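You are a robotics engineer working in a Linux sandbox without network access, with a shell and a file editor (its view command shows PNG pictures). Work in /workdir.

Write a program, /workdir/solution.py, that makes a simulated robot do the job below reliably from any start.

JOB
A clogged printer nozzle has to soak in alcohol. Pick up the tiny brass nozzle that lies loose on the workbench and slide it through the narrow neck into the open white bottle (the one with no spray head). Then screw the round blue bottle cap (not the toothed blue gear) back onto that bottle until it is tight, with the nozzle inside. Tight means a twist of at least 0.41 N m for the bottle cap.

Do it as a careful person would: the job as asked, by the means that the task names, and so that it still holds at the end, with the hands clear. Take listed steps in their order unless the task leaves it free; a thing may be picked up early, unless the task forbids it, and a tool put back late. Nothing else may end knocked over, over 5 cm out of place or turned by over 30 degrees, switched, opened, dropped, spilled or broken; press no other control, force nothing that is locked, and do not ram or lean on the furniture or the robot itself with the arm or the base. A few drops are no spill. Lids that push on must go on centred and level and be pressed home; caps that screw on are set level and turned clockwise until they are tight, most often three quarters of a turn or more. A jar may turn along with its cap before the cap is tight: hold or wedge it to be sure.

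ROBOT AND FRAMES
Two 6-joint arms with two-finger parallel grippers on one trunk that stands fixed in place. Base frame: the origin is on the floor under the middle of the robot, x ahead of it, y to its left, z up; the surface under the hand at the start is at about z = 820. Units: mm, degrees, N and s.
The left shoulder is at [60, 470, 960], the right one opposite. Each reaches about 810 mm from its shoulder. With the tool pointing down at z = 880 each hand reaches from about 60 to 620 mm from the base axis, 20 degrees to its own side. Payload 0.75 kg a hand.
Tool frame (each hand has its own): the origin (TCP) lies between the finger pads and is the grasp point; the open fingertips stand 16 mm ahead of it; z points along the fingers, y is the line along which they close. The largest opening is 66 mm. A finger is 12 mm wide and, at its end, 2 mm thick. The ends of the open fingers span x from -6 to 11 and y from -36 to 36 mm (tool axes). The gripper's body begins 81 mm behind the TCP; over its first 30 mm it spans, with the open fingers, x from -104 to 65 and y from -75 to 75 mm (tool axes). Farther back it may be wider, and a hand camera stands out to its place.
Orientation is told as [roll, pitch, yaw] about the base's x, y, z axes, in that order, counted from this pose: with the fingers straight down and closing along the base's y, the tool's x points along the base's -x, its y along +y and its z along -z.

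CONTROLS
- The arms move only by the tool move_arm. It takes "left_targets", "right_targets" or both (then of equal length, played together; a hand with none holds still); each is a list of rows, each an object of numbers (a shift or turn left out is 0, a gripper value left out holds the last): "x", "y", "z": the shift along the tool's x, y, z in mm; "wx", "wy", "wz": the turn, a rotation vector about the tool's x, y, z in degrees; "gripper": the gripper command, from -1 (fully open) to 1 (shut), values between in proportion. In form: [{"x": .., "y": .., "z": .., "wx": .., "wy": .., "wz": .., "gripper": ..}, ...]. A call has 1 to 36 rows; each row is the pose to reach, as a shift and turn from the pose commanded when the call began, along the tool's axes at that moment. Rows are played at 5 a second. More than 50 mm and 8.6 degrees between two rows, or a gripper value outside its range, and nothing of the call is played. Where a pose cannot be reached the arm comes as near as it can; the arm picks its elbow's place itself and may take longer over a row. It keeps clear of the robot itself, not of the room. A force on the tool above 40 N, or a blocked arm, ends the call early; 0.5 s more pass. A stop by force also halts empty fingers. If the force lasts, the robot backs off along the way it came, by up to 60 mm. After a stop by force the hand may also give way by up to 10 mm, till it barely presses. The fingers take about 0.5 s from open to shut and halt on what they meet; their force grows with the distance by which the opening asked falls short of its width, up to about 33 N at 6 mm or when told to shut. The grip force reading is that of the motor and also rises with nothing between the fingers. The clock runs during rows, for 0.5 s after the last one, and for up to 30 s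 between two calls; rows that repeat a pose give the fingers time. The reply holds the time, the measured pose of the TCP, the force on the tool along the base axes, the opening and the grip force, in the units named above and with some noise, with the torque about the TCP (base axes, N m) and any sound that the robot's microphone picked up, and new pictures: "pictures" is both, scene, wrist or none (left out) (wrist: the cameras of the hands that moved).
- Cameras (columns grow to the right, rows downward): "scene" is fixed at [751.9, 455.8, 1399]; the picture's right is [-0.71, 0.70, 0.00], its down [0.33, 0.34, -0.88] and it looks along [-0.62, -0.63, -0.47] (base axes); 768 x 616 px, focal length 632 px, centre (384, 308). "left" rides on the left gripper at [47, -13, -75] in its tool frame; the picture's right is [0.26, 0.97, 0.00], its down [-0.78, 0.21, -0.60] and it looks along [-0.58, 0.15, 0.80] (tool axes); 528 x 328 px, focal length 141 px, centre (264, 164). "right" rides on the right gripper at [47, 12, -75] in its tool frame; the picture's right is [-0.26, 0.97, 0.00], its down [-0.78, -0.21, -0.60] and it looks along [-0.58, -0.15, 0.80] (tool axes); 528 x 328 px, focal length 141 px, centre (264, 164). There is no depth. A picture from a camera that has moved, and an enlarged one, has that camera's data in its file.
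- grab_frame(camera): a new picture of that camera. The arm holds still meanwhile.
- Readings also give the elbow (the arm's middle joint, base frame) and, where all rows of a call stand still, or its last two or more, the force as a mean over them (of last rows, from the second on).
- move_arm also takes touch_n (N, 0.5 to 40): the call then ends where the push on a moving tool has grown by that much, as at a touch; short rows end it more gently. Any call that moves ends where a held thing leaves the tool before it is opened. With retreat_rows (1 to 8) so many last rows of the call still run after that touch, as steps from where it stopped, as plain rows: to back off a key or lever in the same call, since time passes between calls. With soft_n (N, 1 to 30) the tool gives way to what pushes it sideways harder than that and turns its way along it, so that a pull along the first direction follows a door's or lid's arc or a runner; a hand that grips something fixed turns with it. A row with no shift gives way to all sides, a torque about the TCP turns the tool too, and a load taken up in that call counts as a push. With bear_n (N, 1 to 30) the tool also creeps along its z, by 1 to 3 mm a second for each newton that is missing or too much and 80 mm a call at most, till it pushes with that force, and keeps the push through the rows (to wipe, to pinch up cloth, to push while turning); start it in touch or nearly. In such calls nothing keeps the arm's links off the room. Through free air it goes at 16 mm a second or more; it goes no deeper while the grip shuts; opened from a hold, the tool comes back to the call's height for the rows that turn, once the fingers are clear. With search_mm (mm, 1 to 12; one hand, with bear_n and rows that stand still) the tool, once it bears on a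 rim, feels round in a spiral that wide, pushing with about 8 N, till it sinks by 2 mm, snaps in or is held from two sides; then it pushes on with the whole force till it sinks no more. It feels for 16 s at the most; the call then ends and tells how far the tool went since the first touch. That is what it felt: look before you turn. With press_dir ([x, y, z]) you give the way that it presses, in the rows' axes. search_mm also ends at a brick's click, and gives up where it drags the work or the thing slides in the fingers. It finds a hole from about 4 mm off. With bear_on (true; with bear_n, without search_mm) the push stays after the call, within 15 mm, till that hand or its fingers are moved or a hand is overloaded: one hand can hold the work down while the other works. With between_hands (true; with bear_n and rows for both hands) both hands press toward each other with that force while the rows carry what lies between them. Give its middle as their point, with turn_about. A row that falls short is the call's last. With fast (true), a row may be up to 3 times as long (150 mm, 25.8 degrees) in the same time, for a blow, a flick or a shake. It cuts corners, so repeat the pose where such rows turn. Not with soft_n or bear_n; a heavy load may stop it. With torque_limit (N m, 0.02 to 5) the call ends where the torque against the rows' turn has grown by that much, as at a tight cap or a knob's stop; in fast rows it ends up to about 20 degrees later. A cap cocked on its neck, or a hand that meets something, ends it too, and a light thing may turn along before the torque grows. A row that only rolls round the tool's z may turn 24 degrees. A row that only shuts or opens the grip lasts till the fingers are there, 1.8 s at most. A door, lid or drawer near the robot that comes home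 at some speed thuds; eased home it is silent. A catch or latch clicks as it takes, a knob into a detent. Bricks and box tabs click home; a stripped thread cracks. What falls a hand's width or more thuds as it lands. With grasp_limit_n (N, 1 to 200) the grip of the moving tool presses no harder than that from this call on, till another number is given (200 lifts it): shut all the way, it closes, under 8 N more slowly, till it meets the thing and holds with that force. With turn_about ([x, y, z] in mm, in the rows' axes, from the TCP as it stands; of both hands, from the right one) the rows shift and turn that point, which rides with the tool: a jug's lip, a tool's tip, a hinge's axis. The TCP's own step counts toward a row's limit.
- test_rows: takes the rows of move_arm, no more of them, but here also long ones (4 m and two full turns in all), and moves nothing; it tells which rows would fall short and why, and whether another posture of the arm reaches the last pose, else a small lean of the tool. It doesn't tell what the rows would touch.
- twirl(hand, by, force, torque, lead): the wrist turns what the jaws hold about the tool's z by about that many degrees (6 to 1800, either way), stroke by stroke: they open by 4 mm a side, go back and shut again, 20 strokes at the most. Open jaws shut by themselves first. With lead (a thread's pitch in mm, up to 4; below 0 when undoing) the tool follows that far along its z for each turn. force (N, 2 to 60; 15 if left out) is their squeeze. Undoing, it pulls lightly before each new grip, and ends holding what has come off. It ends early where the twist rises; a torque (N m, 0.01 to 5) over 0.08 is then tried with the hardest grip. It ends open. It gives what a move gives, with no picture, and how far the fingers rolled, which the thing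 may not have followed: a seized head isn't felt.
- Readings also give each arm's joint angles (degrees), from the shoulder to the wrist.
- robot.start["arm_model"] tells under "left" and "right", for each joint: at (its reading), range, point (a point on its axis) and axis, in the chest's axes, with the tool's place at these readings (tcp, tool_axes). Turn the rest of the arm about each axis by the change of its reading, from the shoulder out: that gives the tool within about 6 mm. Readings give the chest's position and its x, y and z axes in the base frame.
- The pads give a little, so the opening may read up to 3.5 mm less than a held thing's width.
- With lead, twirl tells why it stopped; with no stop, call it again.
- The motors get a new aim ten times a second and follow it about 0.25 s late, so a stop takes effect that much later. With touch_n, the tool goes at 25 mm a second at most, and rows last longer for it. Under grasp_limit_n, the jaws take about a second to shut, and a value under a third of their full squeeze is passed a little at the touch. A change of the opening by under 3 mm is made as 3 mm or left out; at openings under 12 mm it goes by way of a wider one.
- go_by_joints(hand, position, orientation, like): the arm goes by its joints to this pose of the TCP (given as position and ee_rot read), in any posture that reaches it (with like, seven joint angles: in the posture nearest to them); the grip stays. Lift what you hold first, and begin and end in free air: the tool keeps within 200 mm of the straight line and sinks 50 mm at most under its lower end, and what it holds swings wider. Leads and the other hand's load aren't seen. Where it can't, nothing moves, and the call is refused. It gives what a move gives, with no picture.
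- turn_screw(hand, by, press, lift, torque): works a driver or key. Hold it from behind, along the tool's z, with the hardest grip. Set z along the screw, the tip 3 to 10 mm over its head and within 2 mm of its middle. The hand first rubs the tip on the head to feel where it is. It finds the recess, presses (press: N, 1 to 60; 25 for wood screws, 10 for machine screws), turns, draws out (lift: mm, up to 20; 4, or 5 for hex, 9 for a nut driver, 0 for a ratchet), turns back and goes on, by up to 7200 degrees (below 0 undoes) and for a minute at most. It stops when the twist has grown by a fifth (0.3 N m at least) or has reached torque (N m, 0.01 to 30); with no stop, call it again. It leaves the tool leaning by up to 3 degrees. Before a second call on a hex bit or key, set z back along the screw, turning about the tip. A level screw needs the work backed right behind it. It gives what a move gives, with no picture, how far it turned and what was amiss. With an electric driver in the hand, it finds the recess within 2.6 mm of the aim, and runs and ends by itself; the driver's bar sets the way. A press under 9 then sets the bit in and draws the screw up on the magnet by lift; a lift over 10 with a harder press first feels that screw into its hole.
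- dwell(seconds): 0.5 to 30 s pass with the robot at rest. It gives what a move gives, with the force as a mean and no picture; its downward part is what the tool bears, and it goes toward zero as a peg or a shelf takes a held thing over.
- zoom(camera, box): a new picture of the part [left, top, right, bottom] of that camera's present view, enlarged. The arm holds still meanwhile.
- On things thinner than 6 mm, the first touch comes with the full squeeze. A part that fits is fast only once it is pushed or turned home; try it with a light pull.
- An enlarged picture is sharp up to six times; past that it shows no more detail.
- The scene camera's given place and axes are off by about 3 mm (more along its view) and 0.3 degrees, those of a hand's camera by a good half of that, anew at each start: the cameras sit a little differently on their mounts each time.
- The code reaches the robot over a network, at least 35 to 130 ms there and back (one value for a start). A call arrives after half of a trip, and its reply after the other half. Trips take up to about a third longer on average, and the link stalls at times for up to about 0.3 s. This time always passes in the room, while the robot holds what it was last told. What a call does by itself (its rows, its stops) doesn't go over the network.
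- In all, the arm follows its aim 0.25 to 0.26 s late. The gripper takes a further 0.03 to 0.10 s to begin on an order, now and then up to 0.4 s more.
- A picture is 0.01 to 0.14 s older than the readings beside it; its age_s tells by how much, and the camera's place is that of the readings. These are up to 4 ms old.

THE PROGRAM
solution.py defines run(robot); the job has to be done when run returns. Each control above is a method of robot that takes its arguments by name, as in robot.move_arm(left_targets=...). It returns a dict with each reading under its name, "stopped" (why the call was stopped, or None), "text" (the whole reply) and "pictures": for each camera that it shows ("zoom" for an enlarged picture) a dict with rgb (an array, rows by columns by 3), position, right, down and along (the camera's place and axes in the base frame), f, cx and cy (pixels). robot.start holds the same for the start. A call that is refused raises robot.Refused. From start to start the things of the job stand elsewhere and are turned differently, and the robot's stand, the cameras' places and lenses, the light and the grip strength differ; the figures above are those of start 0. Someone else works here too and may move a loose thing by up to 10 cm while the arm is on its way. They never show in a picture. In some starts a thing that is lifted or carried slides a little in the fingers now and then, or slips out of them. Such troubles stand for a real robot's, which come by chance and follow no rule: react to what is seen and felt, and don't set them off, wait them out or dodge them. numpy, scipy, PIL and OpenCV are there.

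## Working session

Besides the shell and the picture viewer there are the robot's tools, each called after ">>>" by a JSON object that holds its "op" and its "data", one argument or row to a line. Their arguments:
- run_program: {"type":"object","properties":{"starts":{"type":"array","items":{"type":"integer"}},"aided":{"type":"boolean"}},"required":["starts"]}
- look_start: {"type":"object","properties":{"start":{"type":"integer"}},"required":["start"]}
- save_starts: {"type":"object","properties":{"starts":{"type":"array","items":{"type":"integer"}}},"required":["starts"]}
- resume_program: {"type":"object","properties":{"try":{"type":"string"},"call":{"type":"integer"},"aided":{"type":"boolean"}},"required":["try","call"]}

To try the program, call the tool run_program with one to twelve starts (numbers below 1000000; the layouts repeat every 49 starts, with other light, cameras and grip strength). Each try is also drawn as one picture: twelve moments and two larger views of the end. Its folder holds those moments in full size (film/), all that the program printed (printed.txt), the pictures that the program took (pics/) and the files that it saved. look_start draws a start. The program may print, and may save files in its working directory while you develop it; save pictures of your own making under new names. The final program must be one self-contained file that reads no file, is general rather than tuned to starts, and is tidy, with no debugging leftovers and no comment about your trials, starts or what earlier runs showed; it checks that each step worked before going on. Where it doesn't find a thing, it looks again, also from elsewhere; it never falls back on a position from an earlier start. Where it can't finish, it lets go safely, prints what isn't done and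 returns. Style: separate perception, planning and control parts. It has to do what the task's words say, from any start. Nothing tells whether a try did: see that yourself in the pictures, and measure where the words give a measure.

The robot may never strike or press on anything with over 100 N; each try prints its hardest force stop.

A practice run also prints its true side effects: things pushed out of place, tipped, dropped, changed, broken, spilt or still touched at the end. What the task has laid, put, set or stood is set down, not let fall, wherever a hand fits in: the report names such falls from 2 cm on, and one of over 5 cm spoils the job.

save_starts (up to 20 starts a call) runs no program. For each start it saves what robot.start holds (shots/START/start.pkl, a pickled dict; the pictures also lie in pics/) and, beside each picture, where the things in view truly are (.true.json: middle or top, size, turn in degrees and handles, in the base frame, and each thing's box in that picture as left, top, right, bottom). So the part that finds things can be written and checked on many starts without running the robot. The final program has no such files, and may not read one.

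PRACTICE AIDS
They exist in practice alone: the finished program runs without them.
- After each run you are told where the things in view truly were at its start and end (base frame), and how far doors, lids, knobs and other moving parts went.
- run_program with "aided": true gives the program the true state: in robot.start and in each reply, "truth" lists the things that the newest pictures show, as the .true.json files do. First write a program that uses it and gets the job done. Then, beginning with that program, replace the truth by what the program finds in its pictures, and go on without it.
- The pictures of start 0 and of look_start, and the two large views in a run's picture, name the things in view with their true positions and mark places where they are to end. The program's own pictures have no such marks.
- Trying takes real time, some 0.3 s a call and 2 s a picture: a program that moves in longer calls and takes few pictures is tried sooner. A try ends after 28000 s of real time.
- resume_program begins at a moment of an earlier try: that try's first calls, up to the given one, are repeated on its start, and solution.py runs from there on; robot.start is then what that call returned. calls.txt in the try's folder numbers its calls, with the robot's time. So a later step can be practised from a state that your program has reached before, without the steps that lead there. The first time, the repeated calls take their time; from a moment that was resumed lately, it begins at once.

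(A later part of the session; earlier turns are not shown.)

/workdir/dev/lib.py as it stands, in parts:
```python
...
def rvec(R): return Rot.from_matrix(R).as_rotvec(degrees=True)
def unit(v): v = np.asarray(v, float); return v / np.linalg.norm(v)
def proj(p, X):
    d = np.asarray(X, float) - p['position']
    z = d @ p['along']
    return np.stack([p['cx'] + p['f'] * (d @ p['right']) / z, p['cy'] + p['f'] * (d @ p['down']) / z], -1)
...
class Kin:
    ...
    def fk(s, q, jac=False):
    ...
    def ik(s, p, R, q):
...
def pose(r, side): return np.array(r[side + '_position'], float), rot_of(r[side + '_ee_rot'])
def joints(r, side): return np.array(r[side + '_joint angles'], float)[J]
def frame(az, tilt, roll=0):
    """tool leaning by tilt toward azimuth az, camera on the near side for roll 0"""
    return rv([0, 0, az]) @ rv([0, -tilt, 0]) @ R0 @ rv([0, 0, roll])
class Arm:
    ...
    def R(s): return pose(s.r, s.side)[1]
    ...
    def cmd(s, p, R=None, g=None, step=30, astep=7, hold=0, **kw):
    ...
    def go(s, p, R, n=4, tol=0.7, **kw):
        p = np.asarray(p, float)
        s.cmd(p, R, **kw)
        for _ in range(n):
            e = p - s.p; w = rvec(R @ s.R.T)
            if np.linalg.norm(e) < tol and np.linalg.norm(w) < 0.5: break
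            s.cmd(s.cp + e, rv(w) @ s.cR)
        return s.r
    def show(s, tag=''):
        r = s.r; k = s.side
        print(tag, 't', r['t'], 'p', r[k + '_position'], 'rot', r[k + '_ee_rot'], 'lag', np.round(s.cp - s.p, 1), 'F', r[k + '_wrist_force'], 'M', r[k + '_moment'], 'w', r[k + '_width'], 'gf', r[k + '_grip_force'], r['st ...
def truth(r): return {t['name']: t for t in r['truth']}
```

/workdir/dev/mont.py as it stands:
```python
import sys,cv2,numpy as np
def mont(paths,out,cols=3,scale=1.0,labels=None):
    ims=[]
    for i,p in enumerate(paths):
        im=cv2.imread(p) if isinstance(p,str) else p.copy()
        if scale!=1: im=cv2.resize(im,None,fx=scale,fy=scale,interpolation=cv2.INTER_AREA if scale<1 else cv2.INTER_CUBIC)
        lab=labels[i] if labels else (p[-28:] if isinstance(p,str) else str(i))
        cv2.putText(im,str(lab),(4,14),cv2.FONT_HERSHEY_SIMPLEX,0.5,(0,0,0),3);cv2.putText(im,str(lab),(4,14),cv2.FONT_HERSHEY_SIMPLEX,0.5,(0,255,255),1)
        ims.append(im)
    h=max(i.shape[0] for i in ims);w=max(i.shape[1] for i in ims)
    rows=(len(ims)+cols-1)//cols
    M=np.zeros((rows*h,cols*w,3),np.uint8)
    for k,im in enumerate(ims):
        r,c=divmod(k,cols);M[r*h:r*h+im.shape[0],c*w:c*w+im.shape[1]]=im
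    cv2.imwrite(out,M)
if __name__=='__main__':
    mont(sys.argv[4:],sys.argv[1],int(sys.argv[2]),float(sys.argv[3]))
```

```bash
cd /workdir; ls runs; python3 -c "import matplotlib; print(matplotlib.__version__)"; cat > dev/an1.py <<'E'
import sys; sys.path.insert(0,'/workdir/dev')
from lib import *
np.set_printoptions(precision=2,suppress=True,linewidth=200)
log,st=pickle.load(open(sys.argv[1],'rb'))
for side in ('left','right'):
    k=Kin(st,side)
    L=[l for l in log if l['side']==side]
    Q=[];C=[];T=[]
    for l in L:
        r=l['r'];q=joints(r,side);p,R=pose(r,side)
        qm,_=k.ik(p,R,q); qc,_=k.ik(l['cp'],l['cR'],q)
        Jm=k.fk(q,True)[2]
        tau=Jm[:3].T@np.array(r[side+'_wrist_force'])*180/np.pi/1000+Jm[3:].T@np.array(r[side+'_moment'])
        Q.append(qm);C.append(qc);T.append(tau)
    Q=np.array(Q);C=np.array(C);T=np.array(T)
    print(side,'q read - ik',joints(L[0]['r'],side)-Q[0])
    for j in range(6):
        s=slice(j*22,j*22+23)
        print(' j',j,'cmd',C[s,j]-C[j*22,j]);print('     lag',C[s,j]-Q[s,j]);print('     tau',T[s,j])
E
python3 dev/an1.py runs/004_start6/log.pkl;  python3 dev/an1.py runs/004_start9/log.pkl | grep lag
```

```text
003_start6
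004_start6
004_start9
left q read - ik [-0.01  0.05 -0.1  -0.02  0.01 -0.06]
 j 0 cmd [ 0.   0.3  0.6  0.9  1.2  1.7  2.2  2.7  3.2  2.9  2.6  2.3  2.   1.5  1.   0.5 -0.  -1.  -2.  -1.5 -1.  -0.5 -0. ]
     lag [-0.05  0.3   0.17  0.2   0.21  0.13  0.22  0.13  0.28 -0.03 -0.19 -0.13 -0.32 -0.28 -0.14 -0.17 -0.01 -0.12 -0.12  0.23  0.17  0.3   0.24]
     tau [-0.09  0.2  -0.22 -0.72 -0.29 -0.22 -0.39 -0.76 -0.17 -0.19 -0.08  0.34  0.02  0.18  0.42  0.35  0.4   0.38  0.09 -0.24 -0.37 -0.15 -0.21]
 j 1 cmd [ 0.   0.3  0.6  0.9  1.2  1.7  2.2  2.7  3.2  2.9  2.6  2.3  2.   1.5  1.   0.5 -0.  -1.  -2.  -1.5 -1.  -0.5 -0. ]
     lag [ 0.3   0.52  0.51  0.66  0.56  0.55  0.59  0.64  0.62  0.33 -0.   -0.3  -0.59 -1.05 -1.43 -1.34 -1.55 -1.24 -1.44 -0.87 -0.34  0.17  0.57]
     tau [-0.16 -1.44 -0.77 -1.75 -1.   -1.43 -1.42 -0.84 -1.3  -0.39 -0.15  1.09  0.76  2.31  2.08  0.08  2.17  0.55  2.1  -0.34 -0.86 -0.   -1.1 ]
 j 2 cmd [ 0.   0.3  0.6  0.9  1.2  1.7  2.2  2.7  3.2  2.9  2.6  2.3  2.   1.5  1.   0.5 -0.  -1.  -2.  -1.5 -1.  -0.5 -0. ]
     lag [-0.1  -0.1   0.19  0.41  0.36  0.13  0.29  0.3   0.13 -0.2  -0.5  -0.65 -0.57 -0.65 -0.49 -0.41 -0.33 -0.44 -0.44  0.15  0.33  0.13  0.33]
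     tau [ 0.39 -3.09 -1.33 -2.25 -2.62 -2.05 -2.51 -2.22 -2.46  2.81  4.12  3.69  4.98  4.46  4.58  4.54  4.83  4.66  5.14  0.03 -1.75 -3.05 -0.5 ]
 j 3 cmd [ 0.   0.6  1.2  1.8  2.4  3.4  4.4  5.4  6.4  5.8  5.2  4.6  4.   3.   2.   1.  -0.  -2.  -4.  -3.  -2.  -1.  -0. ]
     lag [-0.53 -0.23 -0.51 -0.25 -0.56 -0.45 -0.34 -0.26 -0.25 -0.84 -1.07 -0.87 -0.9  -0.68 -1.12 -0.9  -0.61 -0.84 -1.08 -0.11 -0.28 -0.15 -0.  ]
     tau [ 0.14 -0.17 -0.11 -0.2   0.14  0.16 -0.16  0.04 -0.18  0.27  0.45  0.25  0.15  0.13  0.26  0.15  0.02  0.2   0.15 -0.33 -0.26 -0.18 -0.14]
 j 4 cmd [ 0.   0.6  1.2  1.8  2.4  3.4  4.4  5.4  6.4  5.8  5.2  4.6  4.   3.   2.   1.   0.  -2.  -4.  -3.  -2.  -1.  -0. ]
     lag [-0.08  0.45  0.33  0.26  0.31  0.54  0.48  0.28  0.64 -0.05 -0.37  0.11 -0.11 -0.17 -0.01  0.16 -0.28  0.06  0.07  0.45  0.69  0.69  0.29]
     tau [ 1.08 -0.2  -0.25 -0.24  0.89 -0.72 -0.93  0.09 -0.5   0.63  0.69  0.13  0.88  1.22 -0.15  0.04  1.09 -0.53 -0.74 -0.32 -0.43 -0.32  0.69]
 j 5 cmd [ 0.   0.6  1.2  1.8  2.4  3.4  4.4  5.4  6.4  5.8  5.2  4.6  4.   3.   2.   1.   0.  -2.  -4.  -3.  -2.  -1.   0. ]
     lag [ 0.29  0.49  1.02  0.43  0.99  0.73  0.66  0.4   0.88  0.3  -0.07  0.17 -0.07  0.01  0.08  0.17  0.01  0.37 -0.02  0.25  0.52  0.86  0.66]
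     tau [-0.02  0.01 -0.1   0.02 -0.09 -0.06  0.01 -0.12 -0.09  0.07  0.07  0.02  0.11 -0.01 -0.04  0.02  0.02 -0.04  0.11  0.03 -0.08 -0.08 -0.06]
right q read - ik [ 0.04 -0.03 -0.01 -0.01 -0.    0.05]
 j 0 cmd [ 0.   0.3  0.6  0.9  1.2  1.7  2.2  2.7  3.2  2.9  2.6  2.3  2.   1.5  1.   0.5  0.  -1.  -2.  -1.5 -1.  -0.5  0. ]
     lag [ 0.16  0.05  0.1  -0.05  0.05  0.16  0.18  0.12  0.14 -0.17 -0.35 -0.27 -0.57 -0.5  -0.41 -0.41 -0.3  -0.31 -0.46 -0.08  0.09 -0.01  0.17]
     tau [-0.57 -0.21 -0.19 -0.21 -0.14 -0.37 -0.36 -0.27 -0.35 -0.25  0.58  0.35  0.41  0.42  0.48  0.74  0.48 -0.21  0.33  0.01 -0.48 -0.48 -0.35]
 j 1 cmd [ 0.   0.3  0.6  0.9  1.2  1.7  2.2  2.7  3.2  2.9  2.6  2.3  2.   1.5  1.   0.5 -0.  -1.  -2.  -1.5 -1.  -0.5  0. ]
     lag [-0.22  0.09  0.31  0.27  0.19  0.19  0.35  0.41  0.33 -0.08 -0.38 -0.69 -1.02 -1.52 -1.98 -2.01 -2.02 -2.18 -1.92 -1.38 -0.81 -0.35  0.16]
     tau [-0.71 -0.59 -1.41 -1.62 -0.55 -0.47 -1.09 -1.13 -1.18  0.4   0.42  0.7  -0.32 -0.02  1.03  0.85  1.76  2.49  0.74  0.95 -0.1   0.22 -0.07]
 j 2 cmd [ 0.   0.3  0.6  0.9  1.2  1.7  2.2  2.7  3.2  2.9  2.6  2.3  2.   1.5  1.   0.5  0.  -1.  -2.  -1.5 -1.  -0.5  0. ]
     lag [-0.2  -0.05  0.11  0.02  0.21  0.28  0.15  0.07  0.04 -0.36 -0.56 -0.44 -0.37 -0.67 -0.73 -0.3  -0.8  -0.76 -0.78 -0.2   0.1  -0.06  0.19]
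     tau [ 1.83 -2.1  -0.88  0.22 -1.91 -1.63 -0.81 -2.   -2.25  1.44  4.08  4.21  4.17  4.7   4.51  4.11  3.07  4.55  4.43  0.93 -1.87 -2.3  -2.01]
 j 3 cmd [ 0.   0.6  1.2  1.8  2.4  3.4  4.4  5.4  6.4  5.8  5.2  4.6  4.   3.   2.   1.  -0.  -2.  -4.  -3.  -2.  -1.  -0. ]
     lag [0.6  0.7  0.9  0.89 0.89 0.98 0.78 0.97 0.87 0.57 0.27 0.47 0.27 0.28 0.08 0.29 0.09 0.41 0.32 0.81 0.81 0.7  0.7 ]
     tau [-0.01 -0.01 -0.28 -0.36 -0.27 -0.12 -0.09 -0.36 -0.15 -0.03 -0.08  0.07  0.26  0.09  0.18 -0.02  0.35 -0.04 -0.05 -0.22 -0.4  -0.22 -0.14]
 j 4 cmd [ 0.   0.6  1.2  1.8  2.4  3.4  4.4  5.4  6.4  5.8  5.2  4.6  4.   3.   2.   1.  -0.  -2.  -4.  -3.  -2.  -1.  -0. ]
     lag [ 0.11  0.61  0.45  0.36  0.42  0.26  0.48  0.4   0.59 -0.17 -0.36  0.13  0.14 -0.25  0.08 -0.05 -0.12  0.11 -0.61  0.28  0.5   0.69  0.29]
     tau [-0.19 -1.19 -0.13 -0.11 -0.08  0.17  0.12  0.67 -0.77  1.1   1.54  0.29 -0.15  1.03 -0.12  0.59  0.39 -0.84  2.93  0.75 -0.59 -0.55  0.53]
 j 5 cmd [ 0.   0.6  1.2  1.8  2.4  3.4  4.4  5.4  6.4  5.8  5.2  4.6  4.   3.   2.   1.   0.  -2.  -4.  -3.  -2.  -1.  -0. ]
     lag [-0.22  0.11 -0.    0.04  0.23 -0.29 -0.08 -0.02  0.21 -0.39 -0.5  -0.69 -0.28 -0.41 -0.48 -0.72 -0.19 -0.58 -0.56  0.36 -0.18  0.01  0.25]
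     tau [-0.01 -0.07 -0.05 -0.04 -0.03 -0.05 -0.05 -0.01 -0.03 -0.03  0.04  0.06  0.    0.04  0.01  0.06  0.03  0.02  0.03 -0.07 -0.01 -0.06 -0.04]
     lag [ 0.2   0.1   0.24  0.21  0.25  0.29  0.14  0.2   0.33  0.02 -0.11 -0.12 -0.13 -0.09 -0.16 -0.16 -0.14 -0.15 -0.15  0.25  0.31  0.25  0.28]
     lag [-0.15 -0.02  0.26  0.12  0.15  0.11 -0.12  0.09 -0.03 -0.36 -0.65 -0.95 -1.25 -1.71 -1.68 -1.62 -1.77 -1.86 -1.75 -1.2  -0.7  -0.19  0.18]
     lag [ 0.15  0.39  0.32  0.41  0.41  0.52  0.36  0.32  0.37 -0.01 -0.27 -0.3  -0.27 -0.36 -0.13 -0.34 -0.6  -0.48 -0.82 -0.25  0.27  0.37  0.48]
     lag [0.47 0.76 0.92 1.09 0.52 1.08 0.75 0.6  1.05 0.45 0.15 0.19 0.41 0.42 0.44 0.46 0.35 0.27 0.59 0.54 0.98 0.77 0.5 ]
     lag [-0.25  0.25  0.16  0.07  0.4   0.49  0.31  0.13  0.43 -0.14 -0.46 -0.15 -0.43 -0.36 -0.43 -0.68 -0.24 -0.67 -0.62  0.37 -0.15  0.07  0.4 ]
     lag [-0.18  0.03 -0.43 -0.18  0.06 -0.24 -0.16 -0.34 -0.36 -0.52 -0.55 -0.58 -0.53 -0.34 -0.68 -0.6  -0.5  -0.48 -0.71 -0.05 -0.24 -0.17  0.02]
     lag [-0.18  0.09  0.11  0.13  0.28  0.14  0.16  0.22  0.21 -0.1  -0.24 -0.25 -0.25 -0.21 -0.17 -0.19 -0.27 -0.14 -0.14  0.21  0.1   0.15  0.12]
     lag [ 0.38  0.68  0.62  0.91  0.7   0.79  0.93  0.97  0.73  0.4   0.09 -0.22 -0.56 -1.06 -1.52 -1.52 -1.36 -1.09 -1.35 -0.6  -0.1   0.39  0.67]
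     lag [-0.16  0.07 -0.05 -0.23  0.03  0.03  0.05  0.06 -0.02 -0.41 -0.64 -0.72 -0.4  -0.64 -0.57 -0.42 -0.83 -0.48 -0.56  0.07  0.44  0.14  0.13]
     lag [-0.09  0.1   0.2  -0.1   0.2   0.19  0.09  0.08  0.28 -0.52 -0.42 -0.42 -0.41 -0.31 -0.41 -0.4  -0.5  -0.49 -0.58  0.12  0.11  0.01  0.2 ]
     lag [ 0.16  0.7   0.49  0.37  0.27  0.59  0.29  0.55  0.36  0.07  0.21  0.16  0.07 -0.08 -0.21 -0.2  -0.22 -0.41 -0.14  0.91  0.84  0.65  0.81]
     lag [ 0.21  0.41  0.22  0.31  0.31  0.3   0.3   0.3   0.1  -0.3  -0.1  -0.3  -0.1  -0.3  -0.29 -0.29 -0.29 -0.45 -0.55  0.34  0.35  0.15  0.25]Traceback (most recent call last):
  File "<string>", line 1, in <module>
    import matplotlib; print(matplotlib.__version__)
    ^^^^^^^^^^^^^^^^^
ModuleNotFoundError: No module named 'matplotlib'
```

```bash
cd /workdir; cat > solution.py <<'E'
import sys; sys.path.insert(0, '/workdir/dev')
from lib import *
def run(robot):
    log = []
    T = truth(robot.start)
    n = np.array(T['brass nozzle']['centre']); b = np.array(T['alcohol bottle']['centre']); c = np.array(T['bottle cap']['centre'])
    L = Arm(robot, 'left', log); Rr = Arm(robot, 'right', log)
    def azim(side, X): return np.degrees(np.arctan2(X[1] - (470 if side == 'left' else -470), X[0] - 60))
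    def look(a, X, half):
        p = robot.grab_frame(camera=a.side)['pictures'][a.side]
        u = proj(p, X)
        robot.zoom(camera=a.side, box=[int(u[0] - half * 1.6), int(u[1] - half), int(u[0] + half * 1.6), int(u[1] + half)])
    F = frame(azim('left', n), 25)
    L.go(n - F[:, 2] * 130, F); L.show('n130'); look(L, n, 30)
    L.go(n - F[:, 2] * 45, F); L.show('n45'); look(L, n, 35)
    L.cmd(L.cp + [0, 0, 200])
    F = frame(azim('left', b), 45)
    m = np.array([b[0], b[1], 998])
    L.go(m + [0, 0, 50], F); L.show('neck'); look(L, m, 45)
    F = frame(azim('left', b), 85)
    L.cmd(m + [0, 0, 50] - F[:, 2] * 120)
    g = np.array([b[0], b[1], 950])
    L.go(g - F[:, 2] * 100, F); L.show('side'); look(L, g + [0, 0, 20], 60)
    F = frame(azim('right', c), 0)
    Rr.go(c + [0, 0, 150], F); Rr.show('c150'); look(Rr, c, 40)
    Rr.go(c + [0, 0, 45], F); Rr.show('c45'); look(Rr, c, 50)
    robot.grab_frame(camera='scene')
    pickle.dump((log, {k: v for k, v in robot.start.items() if k != 'pictures'}), open('log.pkl', 'wb'))
E
```

```text
(no output)
```

>>> {"op": "run_program", "data": {
  "starts": [6],
  "aided": true
}}

```text
start 6: the program ran to its end; ended at 33 s after 42 calls; force stops 0; side effects: none; picture: runs/005_start6/film.png
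truly, at the start (base frame, mm): brass nozzle middle [384.0, 169.0, 830.0], turned 12.0 degrees; alcohol bottle middle [444.0, -29.0, 909.0], turned -34.0 degrees; lamp head middle [544.0, -660.0, 977.0], turned to -0.0 degrees (shut 0.0, open 60.0); test cube middle [380.0, 241.0, 830.0], turned -90.0 degrees; spray bottle trigger middle [593.0, 0.0, 1000.0], turned to -0.0 degrees (shut 0.0, open 20.0); bottle cap middle [360.0, -170.0, 828.0], turned -90.0 degrees
truly, at the end (base frame, mm): alcohol bottle middle [444.0, -29.0, 909.0], turned -34.0 degrees; bottle cap middle [360.0, -170.0, 828.0], turned -90.0 degrees; spray bottle trigger middle [593.0, 0.0, 1000.0], turned to -0.0 degrees (shut 0.0, open 20.0); test cube middle [380.0, 241.0, 830.0], turned -90.0 degrees; sponge middle [585.0, 85.0, 836.0]; alcohol spray bottle middle [600.0, -30.0, 932.0], turned -76.0 degrees; sanding block middle [560.0, 195.0, 835.0], turned 22.0 degrees; dryer plug middle [658.0, -195.0, 867.0], turned -90.0 degrees; printer plug middle [658.0, -310.0, 867.0], turned -90.0 degrees; printed panel middle [575.0, 325.0, 830.0], turned -97.0 degrees; scrap tub middle [705.0, 195.0, 845.0], turned -95.0 degrees; lamp plug middle [658.0, -425.0, 867.0], turned -90.0 degrees; failed print middle [760.0, 85.0, 830.0], turned -75.0 degrees; failed print middle [800.0, 125.0, 830.0], turned -28.0 degrees; digital caliper middle [604.0, 424.0, 823.0], turned 0.0 degrees
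truly, parts that move: lamp head turns from 0 (shut) to 60 (open) degrees: -0 at the start, -0 to -0 on the way, -0 at the end; spray bottle trigger turns from 0 (shut) to 20 (open) degrees: -0 at the start, -0 to -0 on the way, -0 at the end; caliper slider slides from 0 (shut) to 130 (open) mm: -0 at the start, -0 to -0 on the way, -0 at the end; lamp neck turns from 0 (shut) to 50 (open) degrees: -0.1 at the start, -0.1 to -0.1 on the way, -0.1 at the end
n130 t 3.1 p [343.9, 206.6, 947.3] rot [-0.3, -25.1, -42.9] lag [-0.5  1.  -1.7] F [4.7, -5.6, 3.6] M [0.14, 0.37, 0.03] w 66.0 gf 0.0 
n45 t 7.7 p [369.9, 180.5, 868.9] rot [-0.2, -25.0, -42.8] lag [-0.9  1.9  1.9] F [6.2, -7.2, -2.2] M [-0.11, -0.22, -0.02] w 66.0 gf 0.0 
neck t 15.1 p [444.1, -30.0, 1044.7] rot [0.0, -44.8, -52.5] lag [-1.5  0.3  4.1] F [7.7, -10.3, 5.2] M [0.37, 0.17, 0.02] w 66.0 gf 0.1 
side t 21.5 p [383.7, 51.0, 953.7] rot [2.0, -84.5, -54.2] lag [-2.  -1.1  8.8] F [2.0, -2.9, -9.3] M [-0.32, -0.17, 0.11] w 66.0 gf 0.0 
c150 t 27.8 p [361.0, -169.5, 976.5] rot [0.1, 0.2, 44.9] lag [-1.4 -1.3  5. ] F [6.1, 7.0, 3.0] M [0.01, -0.15, 0.05] w 66.0 gf 0.0 
c45 t 32.3 p [358.6, -170.2, 871.5] rot [0.3, 0.4, 45.5] lag [0.8 2.8 2.2] F [-7.5, -5.3, 1.1] M [-0.09, -0.09, 0.04] w 66.0 gf 0.1
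```

```bash
cd /workdir; R=runs/005_start6/pics; ls $R | grep png; python3 dev/mont.py dev/m1.png 4 0.9 $(ls $R/*.png | grep -v -E '000_|scene')
```

```text
000_left.png
000_right.png
000_scene.png
003_left.png
004_zoom.png
011_left.png
012_zoom.png
020_left.png
021_zoom.png
029_left.png
030_zoom.png
037_right.png
038_zoom.png
045_right.png
046_zoom.png
047_scene.png
```

View /workdir/dev/m1.png

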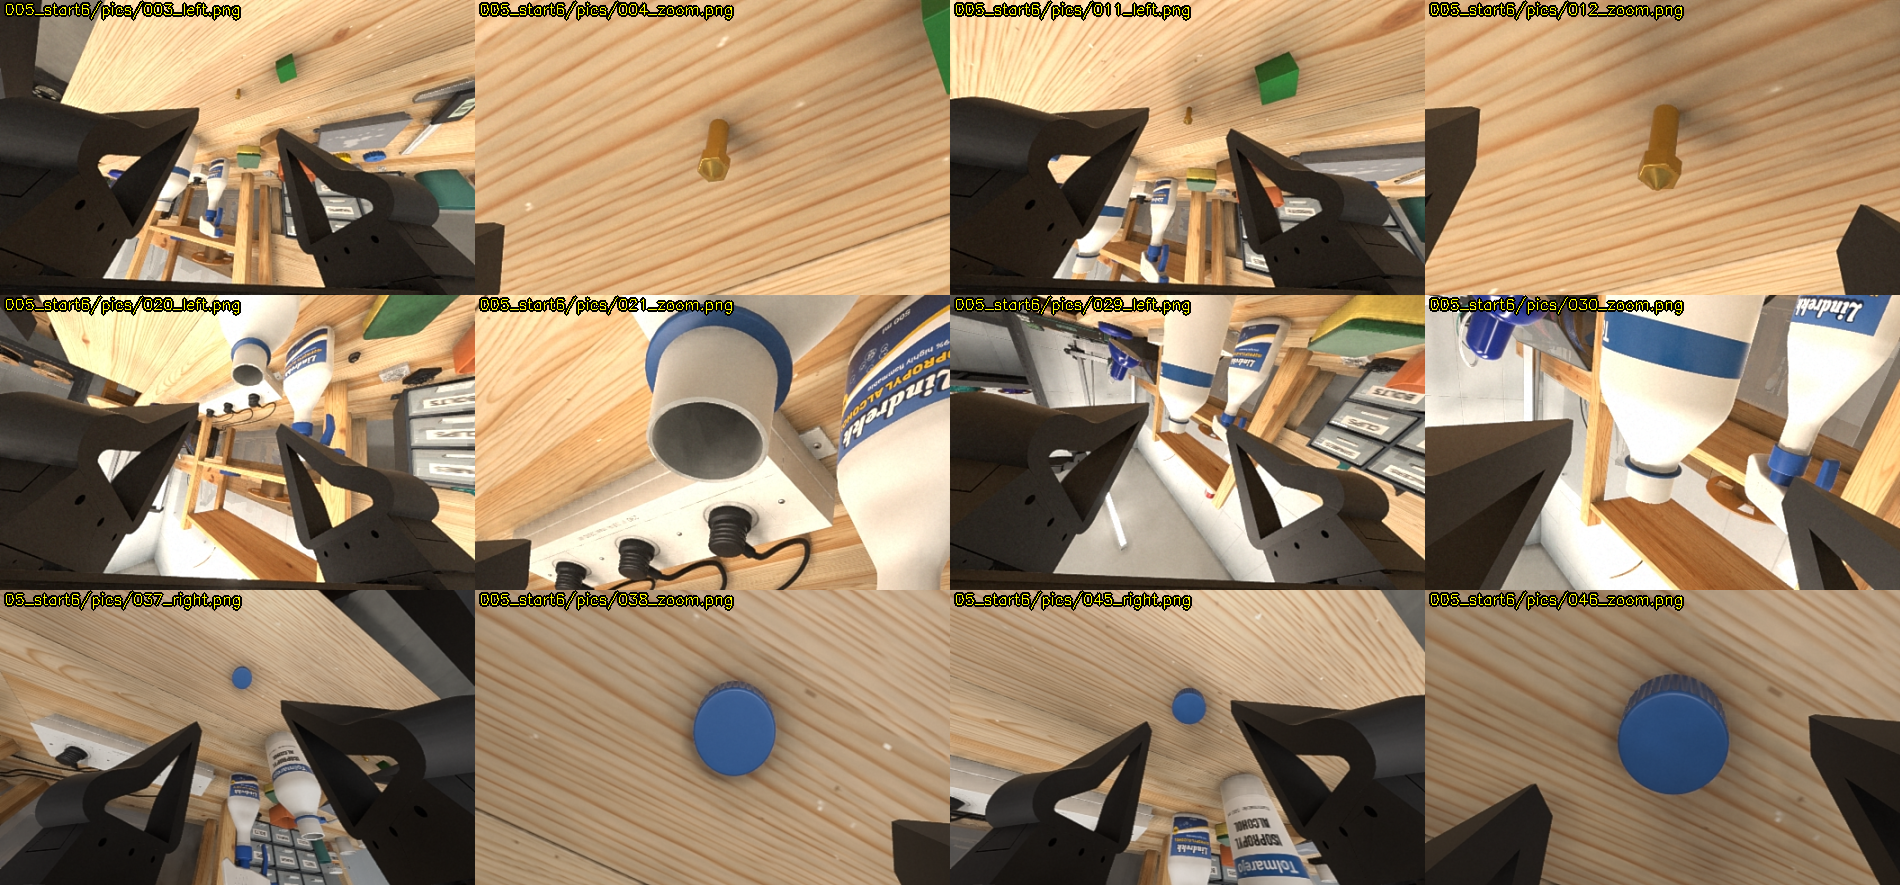

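```bash
cd /workdir; cat > dev/an2.py <<'E'
import sys; sys.path.insert(0,'/workdir/dev')
from lib import *
import cv2, json
from mont import mont
np.set_printoptions(precision=2,suppress=True,linewidth=200)
ims=[]
for i in range(35):
    s=pickle.load(open(f'shots/{i}/start.pkl','rb'))
    for side in ('left','right'):
        p=s['pictures'][side]; P,R=pose(s,side)
        if i<6: print(i,side,R.T@(p['position']-P),R.T@p['along'],R.T@p['right'],p['f'])
    p=s['pictures']['left']; P,R=pose(s,'left')
    if i<12:
        im=cv2.resize(p['rgb'][100:180,190:340,::-1],None,fx=4,fy=4,interpolation=cv2.INTER_CUBIC)
        for X in ([6,33,16],[-6,33,16],[6,-33,16],[-6,-33,16]):
            u=(proj(p,P+R@np.array(X))-[190,100])*4
            cv2.circle(im,tuple(int(x) for x in u),2,(0,0,255),-1)
        ims.append(im)
mont(ims,'dev/m1.png',3)
# angular error of the hand cameras from the boxes
for i in range(35):
    s=pickle.load(open(f'shots/{i}/start.pkl','rb'))
    out=[]
    for side in ('left','right'):
        p=s['pictures'][side]
        A=[];B=[]
        for t in json.load(open(f'shots/{i}/pics/000_{side}.true.json'))['things']:
            if 'box' in t and t['name'] in('test cube','bottle cap','brass nozzle','spray bottle trigger','caliper slider','filament curl'):
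                b=t['box'];u=np.array([b[0]+b[2],b[1]+b[3]])/2
                A.append(unit(p['along']+p['right']*(u[0]-p['cx'])/p['f']+p['down']*(u[1]-p['cy'])/p['f']));B.append(unit(t['centre']-p['position']))
        if len(A)>=2:
            r,e=Rot.align_vectors(B,A);out.append((side,len(A),r.as_rotvec(degrees=True).round(1).tolist(),round(np.degrees(e),1)))
    print(i,out)
E
python3 dev/an2.py
```

```text
0 left [ 47.67 -12.53 -75.16] [-0.58  0.15  0.8 ] [0.26 0.97 0.  ] 140.6
0 right [ 47.72  12.33 -75.51] [-0.58 -0.15  0.8 ] [-0.26  0.97  0.  ] 140.6
1 left [ 47.39 -12.11 -75.08] [-0.58  0.15  0.8 ] [ 0.26  0.97 -0.  ] 140.6
1 right [ 47.17  13.32 -75.57] [-0.58 -0.15  0.8 ] [-0.25  0.97 -0.  ] 140.6
2 left [ 46.49 -12.18 -74.94] [-0.58  0.15  0.8 ] [ 0.25  0.97 -0.  ] 140.6
2 right [ 46.33  12.17 -75.6 ] [-0.58 -0.15  0.8 ] [-0.26  0.97 -0.  ] 140.6
3 left [ 47.3  -13.27 -75.32] [-0.58  0.15  0.8 ] [ 0.26  0.97 -0.  ] 140.6
3 right [ 47.81  11.99 -76.  ] [-0.58 -0.15  0.8 ] [-0.26  0.97  0.  ] 140.6
4 left [ 46.43 -12.52 -75.11] [-0.58  0.15  0.8 ] [0.26 0.97 0.  ] 140.6
4 right [ 46.82  12.53 -75.72] [-0.58 -0.15  0.8 ] [-0.26  0.97  0.  ] 140.6
5 left [ 47.86 -12.64 -75.15] [-0.58  0.15  0.8 ] [ 0.26  0.97 -0.  ] 140.6
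5 right [ 47.81  12.31 -75.75] [-0.58 -0.15  0.8 ] [-0.25  0.97 -0.  ] 140.6
0 [('left', 2, [-0.5, -2.9, -0.9], np.float64(0.2))]
1 [('left', 2, [-0.3, -0.2, 4.2], np.float64(0.2)), ('right', 3, [0.6, -0.4, -0.5], np.float64(0.2))]
2 [('left', 2, [-1.1, -1.3, -2.3], np.float64(0.4))]
3 [('left', 3, [4.7, -1.7, -0.7], np.float64(0.2)), ('right', 3, [0.1, -1.5, 3.3], np.float64(0.6))]
4 [('left', 2, [-3.1, -0.9, 0.2], np.float64(0.5))]
5 [('left', 2, [-1.4, -0.6, -2.2], np.float64(0.1))]
6 [('left', 3, [0.1, 0.1, -2.4], np.float64(0.4))]
7 [('left', 2, [1.1, -1.1, 0.5], np.float64(0.2))]
8 [('left', 3, [-0.4, 1.0, -1.3], np.float64(0.5))]
9 [('left', 2, [-0.8, -1.0, -0.9], np.float64(0.1)), ('right', 5, [2.9, 0.1, -2.8], np.float64(1.8))]
10 [('right', 2, [1.9, 1.0, -6.4], np.float64(0.0))]
11 [('left', 3, [2.1, 1.8, -1.1], np.float64(0.5))]
12 [('left', 4, [-1.1, 0.5, 7.9], np.float64(0.9)), ('right', 2, [0.1, -0.6, -0.4], np.float64(0.1))]
13 [('left', 2, [0.1, 0.9, -3.5], np.float64(0.1))]
14 [('left', 2, [-0.6, 0.5, 2.0], np.float64(0.3)), ('right', 2, [-2.1, -1.0, 1.2], np.float64(0.4))]
15 [('left', 2, [-1.7, 0.8, 0.6], np.float64(0.1))]
16 [('left', 3, [-3.3, 2.4, 1.4], np.float64(1.2))]
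17 [('left', 3, [-1.2, 0.3, -1.4], np.float64(0.5)), ('right', 3, [-2.0, -3.1, -3.9], np.float64(0.6))]
18 [('left', 2, [-2.1, -0.2, 1.3], np.float64(0.2))]
19 []
20 [('left', 2, [-0.8, -0.4, -2.3], np.float64(0.0))]
21 [('left', 3, [-1.2, 2.5, 1.3], np.float64(0.9)), ('right', 3, [-1.8, -0.6, 2.0], np.float64(0.2))]
22 [('left', 2, [-3.1, -1.1, 0.1], np.float64(0.0))]
23 [('left', 4, [-0.5, 1.2, -1.2], np.float64(1.2)), ('right', 4, [3.7, 0.8, 0.8], np.float64(0.3))]
24 [('left', 3, [0.8, -1.0, -1.7], np.float64(0.2)), ('right', 2, [-4.1, -0.8, 2.9], np.float64(0.0))]
25 [('left', 2, [-0.6, 2.1, -0.8], np.float64(0.2))]
26 [('left', 2, [-0.5, 1.1, 0.5], np.float64(0.6))]
27 [('left', 2, [-0.8, -1.8, -1.2], np.float64(0.3))]
28 [('left', 3, [-0.5, 0.1, -3.3], np.float64(0.3))]
29 [('left', 2, [-1.1, -1.5, -1.4], np.float64(0.1)), ('right', 4, [0.0, -0.8, -2.0], np.float64(1.2))]
30 [('left', 2, [3.0, -2.0, 0.8], np.float64(0.0))]
31 [('left', 2, [0.1, -0.8, 0.9], np.float64(0.3))]
32 [('left', 3, [-0.0, -1.2, 2.4], np.float64(0.3))]
33 []
34 [('left', 2, [-0.0, 1.8, -0.3], np.float64(0.0)), ('right', 2, [-0.9, 1.4, 2.1], np.float64(0.1))]
```

View /workdir/dev/m1.png

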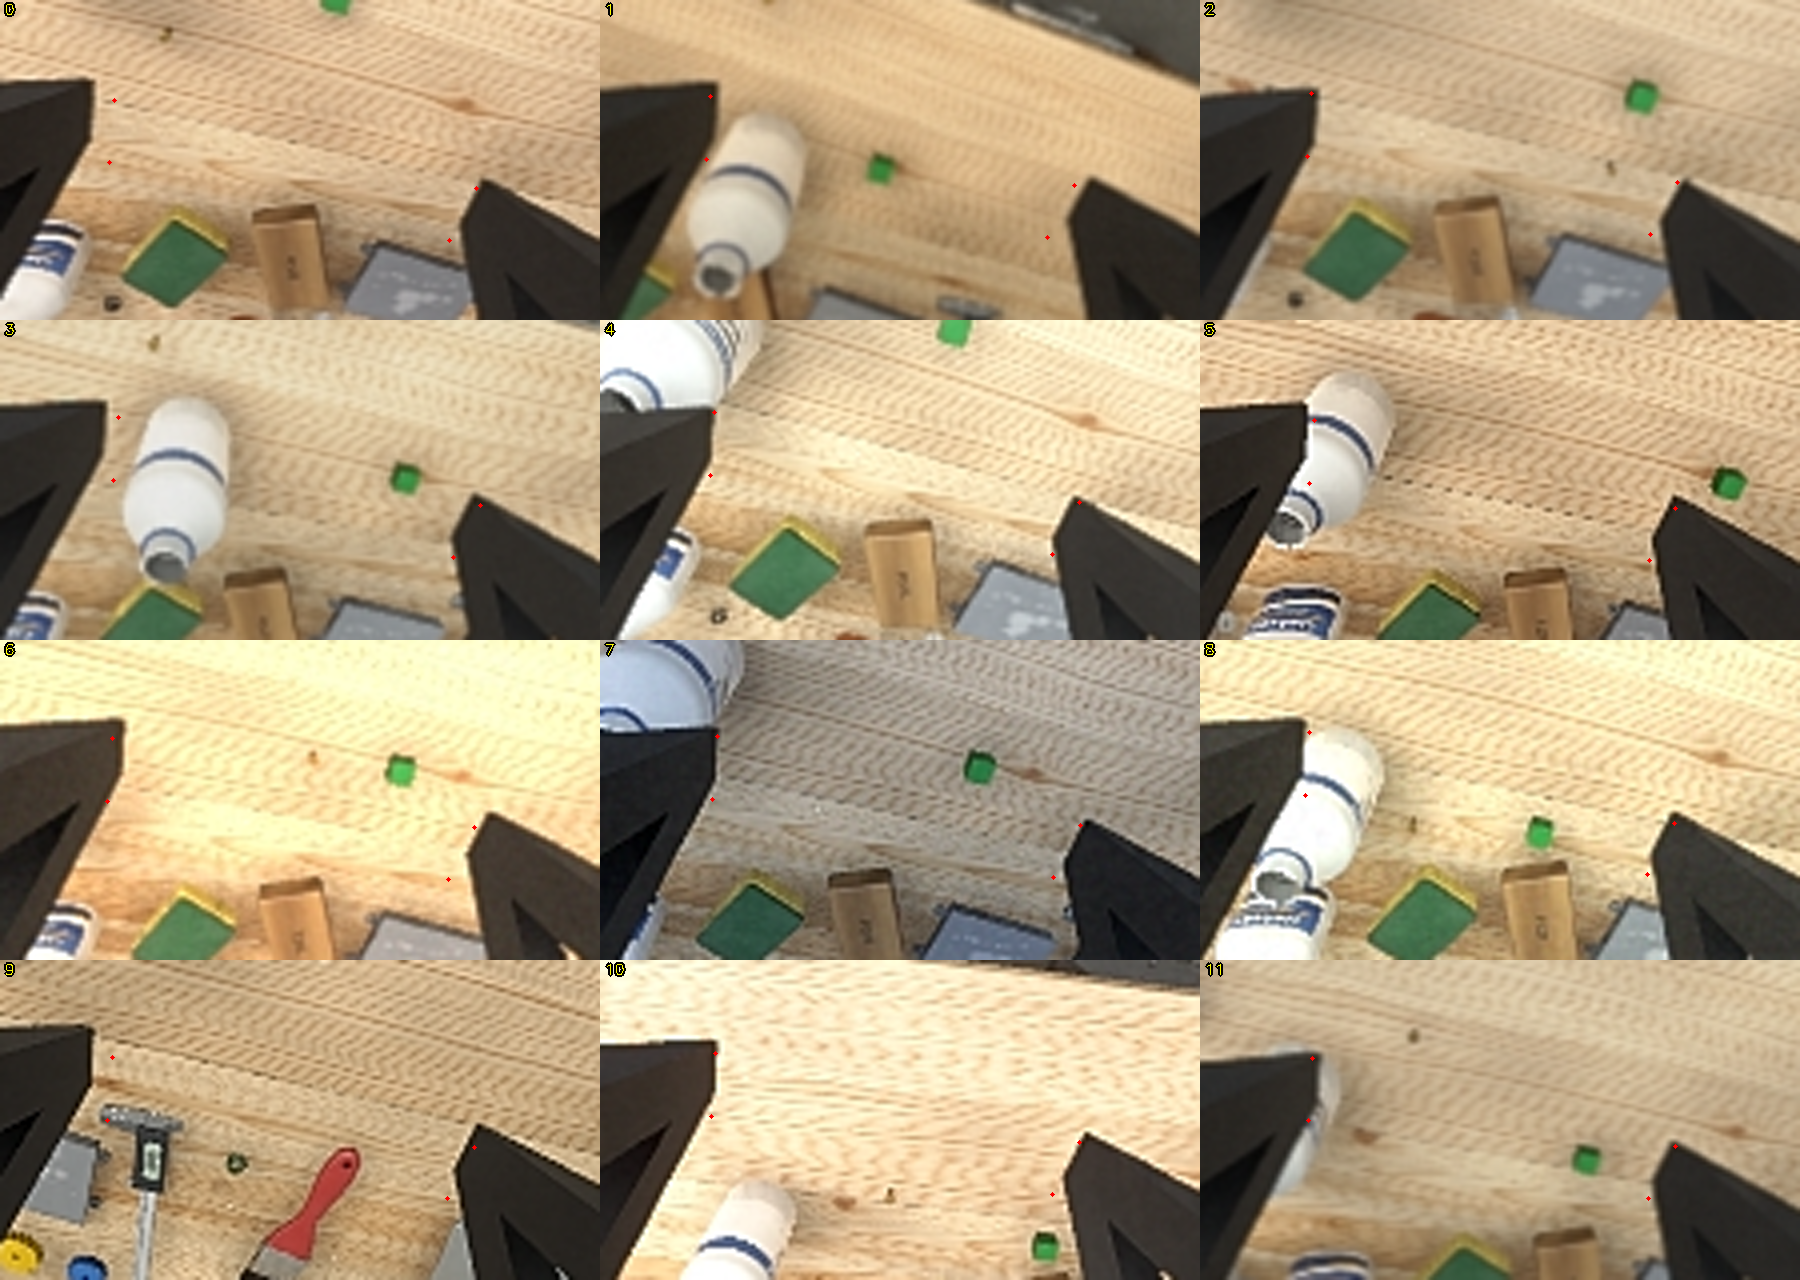

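```bash
cd /workdir; cat >> dev/lib.py <<'E'
import json, cv2
def load(path):
    p = json.load(open(path[:-4] + '.json'))
    p = {k: (np.array(v) if isinstance(v, list) else v) for k, v in p.items()}
    p['rgb'] = cv2.imread(path)[:, :, ::-1].copy()
    return p
E
cat > dev/an3.py <<'E'
import sys; sys.path.insert(0,'/workdir/dev')
from lib import *
from mont import mont
# rectify onto the vertical plane through the axis, with a mm grid
def rect(path,X,w,z0,z1,s):
    p=load(path); d=np.array(X)-p['position']; d[2]=0; d=unit(d); e=np.array([d[1],-d[0],0])
    a,z=np.meshgrid(np.arange(-w,w,1/s),np.arange(z1,z0,-1/s))
    P=np.array([X[0],X[1],820.])+a[...,None]*e+z[...,None]*np.array([0,0,1.])
    u=(proj(p,P)-0.5).astype(np.float32)
    im=cv2.remap(p['rgb'][:,:,::-1].copy(),u[...,0],u[...,1],cv2.INTER_CUBIC)
    return im
def grid(im,w,z0,z1,s,st):
    for z in range(int(np.ceil(z0/st))*st,z1,st):
        y=int((z1-z)*s); cv2.line(im,(0,y),(25,y),(0,0,255),1); cv2.line(im,(int(w*s)-4,y),(int(w*s)+4,y),(0,0,255),1);cv2.putText(im,str(z),(27,y+4),0,0.4,(0,0,255),1)
    for a in range(-int(w/st)*st,w,st):
        x=int((a+w)*s); cv2.line(im,(x,0),(x,12),(0,0,255),1)
    return im
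R='runs/003_start6/pics/'
A=grid(rect(R+'001_zoom.png',[444,-29,0],45,-10,190,5),45,-10,190,5,10)
B=grid(rect(R+'002_zoom.png',[444,-29,0],40,100,190,10),40,100,190,10,5)
C=grid(rect(R+'003_zoom.png',[384,169,0],12,-5,30,25),12,-5,30,25,2)
mont([A,B,C],'dev/m1.png',3)
M=cv2.imread('dev/m1.png'); cv2.imwrite('dev/m1.png',np.hstack([M[:,:450],M[:,800:2200]]))
E
python3 dev/an3.py
```

```text
(no output)
```

View /workdir/dev/m1.png

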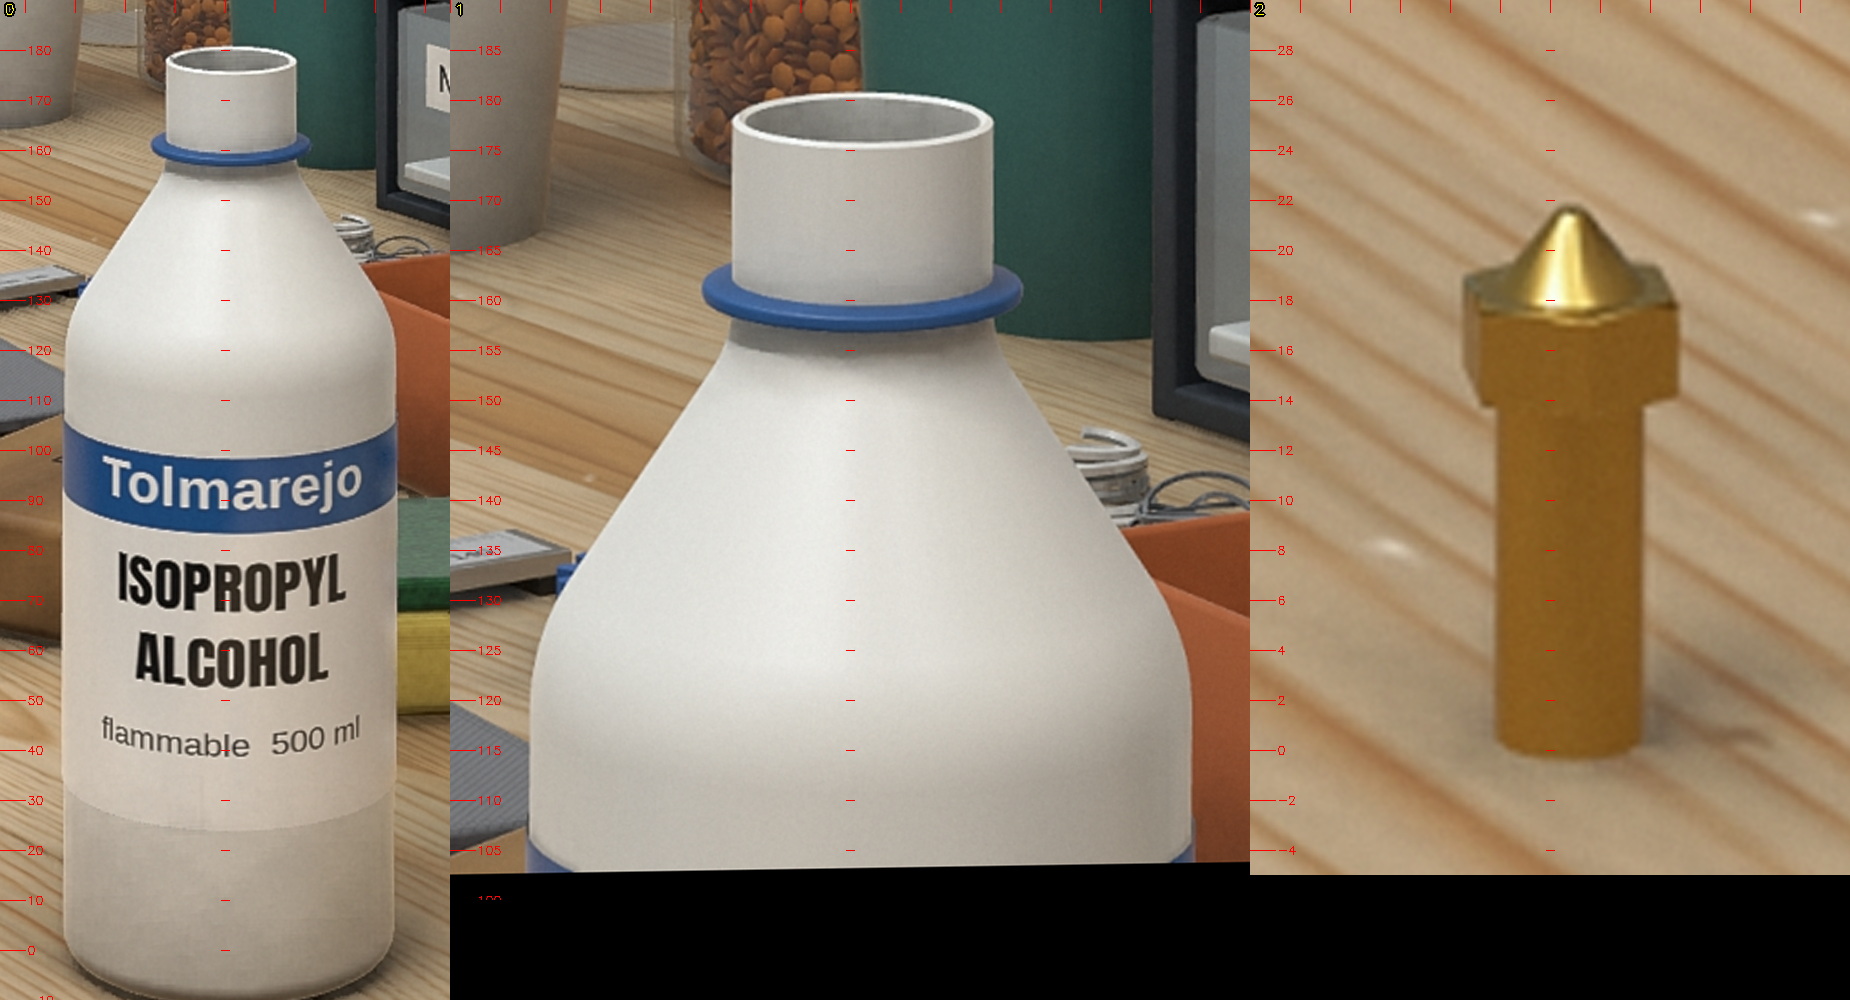

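```bash
cd /workdir; cat >> dev/lib.py <<'E'
class Arm2(Arm):
    PLAY = np.array([0.2, 1.0, 0.38, 0.3, 0.3, 0.3])
    def __init__(s, *a):
        super().__init__(*a)
        s.bias = np.array([0, -0.6, -0.15, 0, 0, 0.])
    def qm(s): return s.kin.ik(s.p, s.R, s.q)[0]
    def step(s, p, R, **kw):
        q = s.qm(); qt, ok = s.kin.ik(np.asarray(p, float), R, q)
        if not ok: print('IK FAIL')
        d = qt - q
        sg = np.sign(d) * (np.abs(d) > np.array([.04, .04, .06, .12, .12, .2]))
        qc = np.where(sg != 0, qt + s.bias + sg * s.PLAY, q + s.bias)
        s.cmd(*s.kin.fk(qc), **kw)
        q1 = s.qm()
        upd = sg != 0
        moved = (q1 - q) * sg > 0.05
        lag = qc - q1 - sg * s.PLAY
        gain = np.where(np.abs(d) > 3, 0.8, 0.5)
        s.bias += np.where(upd, gain * (lag - s.bias), 0)
    def go(s, p, R, n=5, tol=0.8, verbose=False, **kw):
        errs = []
        for _ in range(n):
            s.step(p, R, **kw)
            e = np.linalg.norm(p - s.p); w = np.linalg.norm(rvec(R @ s.R.T))
            errs.append((round(float(e), 1), round(float(w), 1)))
            if e < tol and w < 0.7: break
        if verbose: print(errs, s.bias.round(2))
E
cat > solution.py <<'E'
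import sys; sys.path.insert(0, '/workdir/dev')
from lib import *
def run(robot):
    log = []
    T = truth(robot.start)
    b = np.array(T['alcohol bottle']['centre'])
    L = Arm2(robot, 'left', log)
    sc = robot.start['pictures']['scene']
    def azim(side, X): return np.degrees(np.arctan2(X[1] - (470 if side == 'left' else -470), X[0] - 60))
    def scene(X, half=70):
        u = proj(sc, X)
        r = robot.zoom(camera='scene', box=[int(u[0] - half * 1.25), int(u[1] - half), int(u[0] + half * 1.25), int(u[1] + half)])
        t = truth(r).get('alcohol bottle'); print('   bottle', t and (t['centre'], t['tilt'], t['yaw'], t['foot_top_z']))
    F = frame(azim('left', b), 85)
    g = np.array([b[0], b[1], 958])
    L.go(g - F[:, 2] * 150 + [0, 0, 100], F, verbose=True)
    rng = np.random.default_rng(1)
    P = g - F[:, 2] * 100
    for s in (0, 2, 2, 2, 5, 5, 5, 1, 1, 1, 10, 10):
        L.go(P + rng.normal(size=3) * s, F, verbose=True, tol=0.6)
    L.go(g - F[:, 2] * 50, F, verbose=True)
    L.go(g, F, verbose=True, step=10); L.show('at'); scene(g - [0, 0, 20], 90)
    robot.grab_frame(camera='left')
    L.cmd(L.cp, g=1, hold=3, grasp_limit_n=10); L.show('shut10'); scene(g - [0, 0, 20], 90)
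    L.cmd(L.cp, g=1, hold=3, grasp_limit_n=200); L.show('shut'); scene(g - [0, 0, 20], 90)
    robot.grab_frame(camera='left')
    p = L.p
    L.go(p + [0, 0, 10], F, verbose=True, step=3); L.show('lift'); scene(g - [0, 0, 20], 90)
    g2 = np.array([400, -85, p[2]]); F2 = frame(azim('left', g2), 85)
    L.go(g2 + [0, 0, 10], F2, verbose=True, step=8); L.show('carried'); scene(g2 - [0, 0, 20], 90)
    L.go(g2, F2, verbose=True, step=3, n=2); L.show('down'); scene(g2 - [0, 0, 20], 90)
    L.cmd(L.cp, g=-1, hold=3); L.show('open'); scene(g2 - [0, 0, 20], 90)
    L.go(g2 - F2[:, 2] * 80, F2, n=1); scene(g2 - [0, 0, 20], 90)
E
```

```text
(no output)
```

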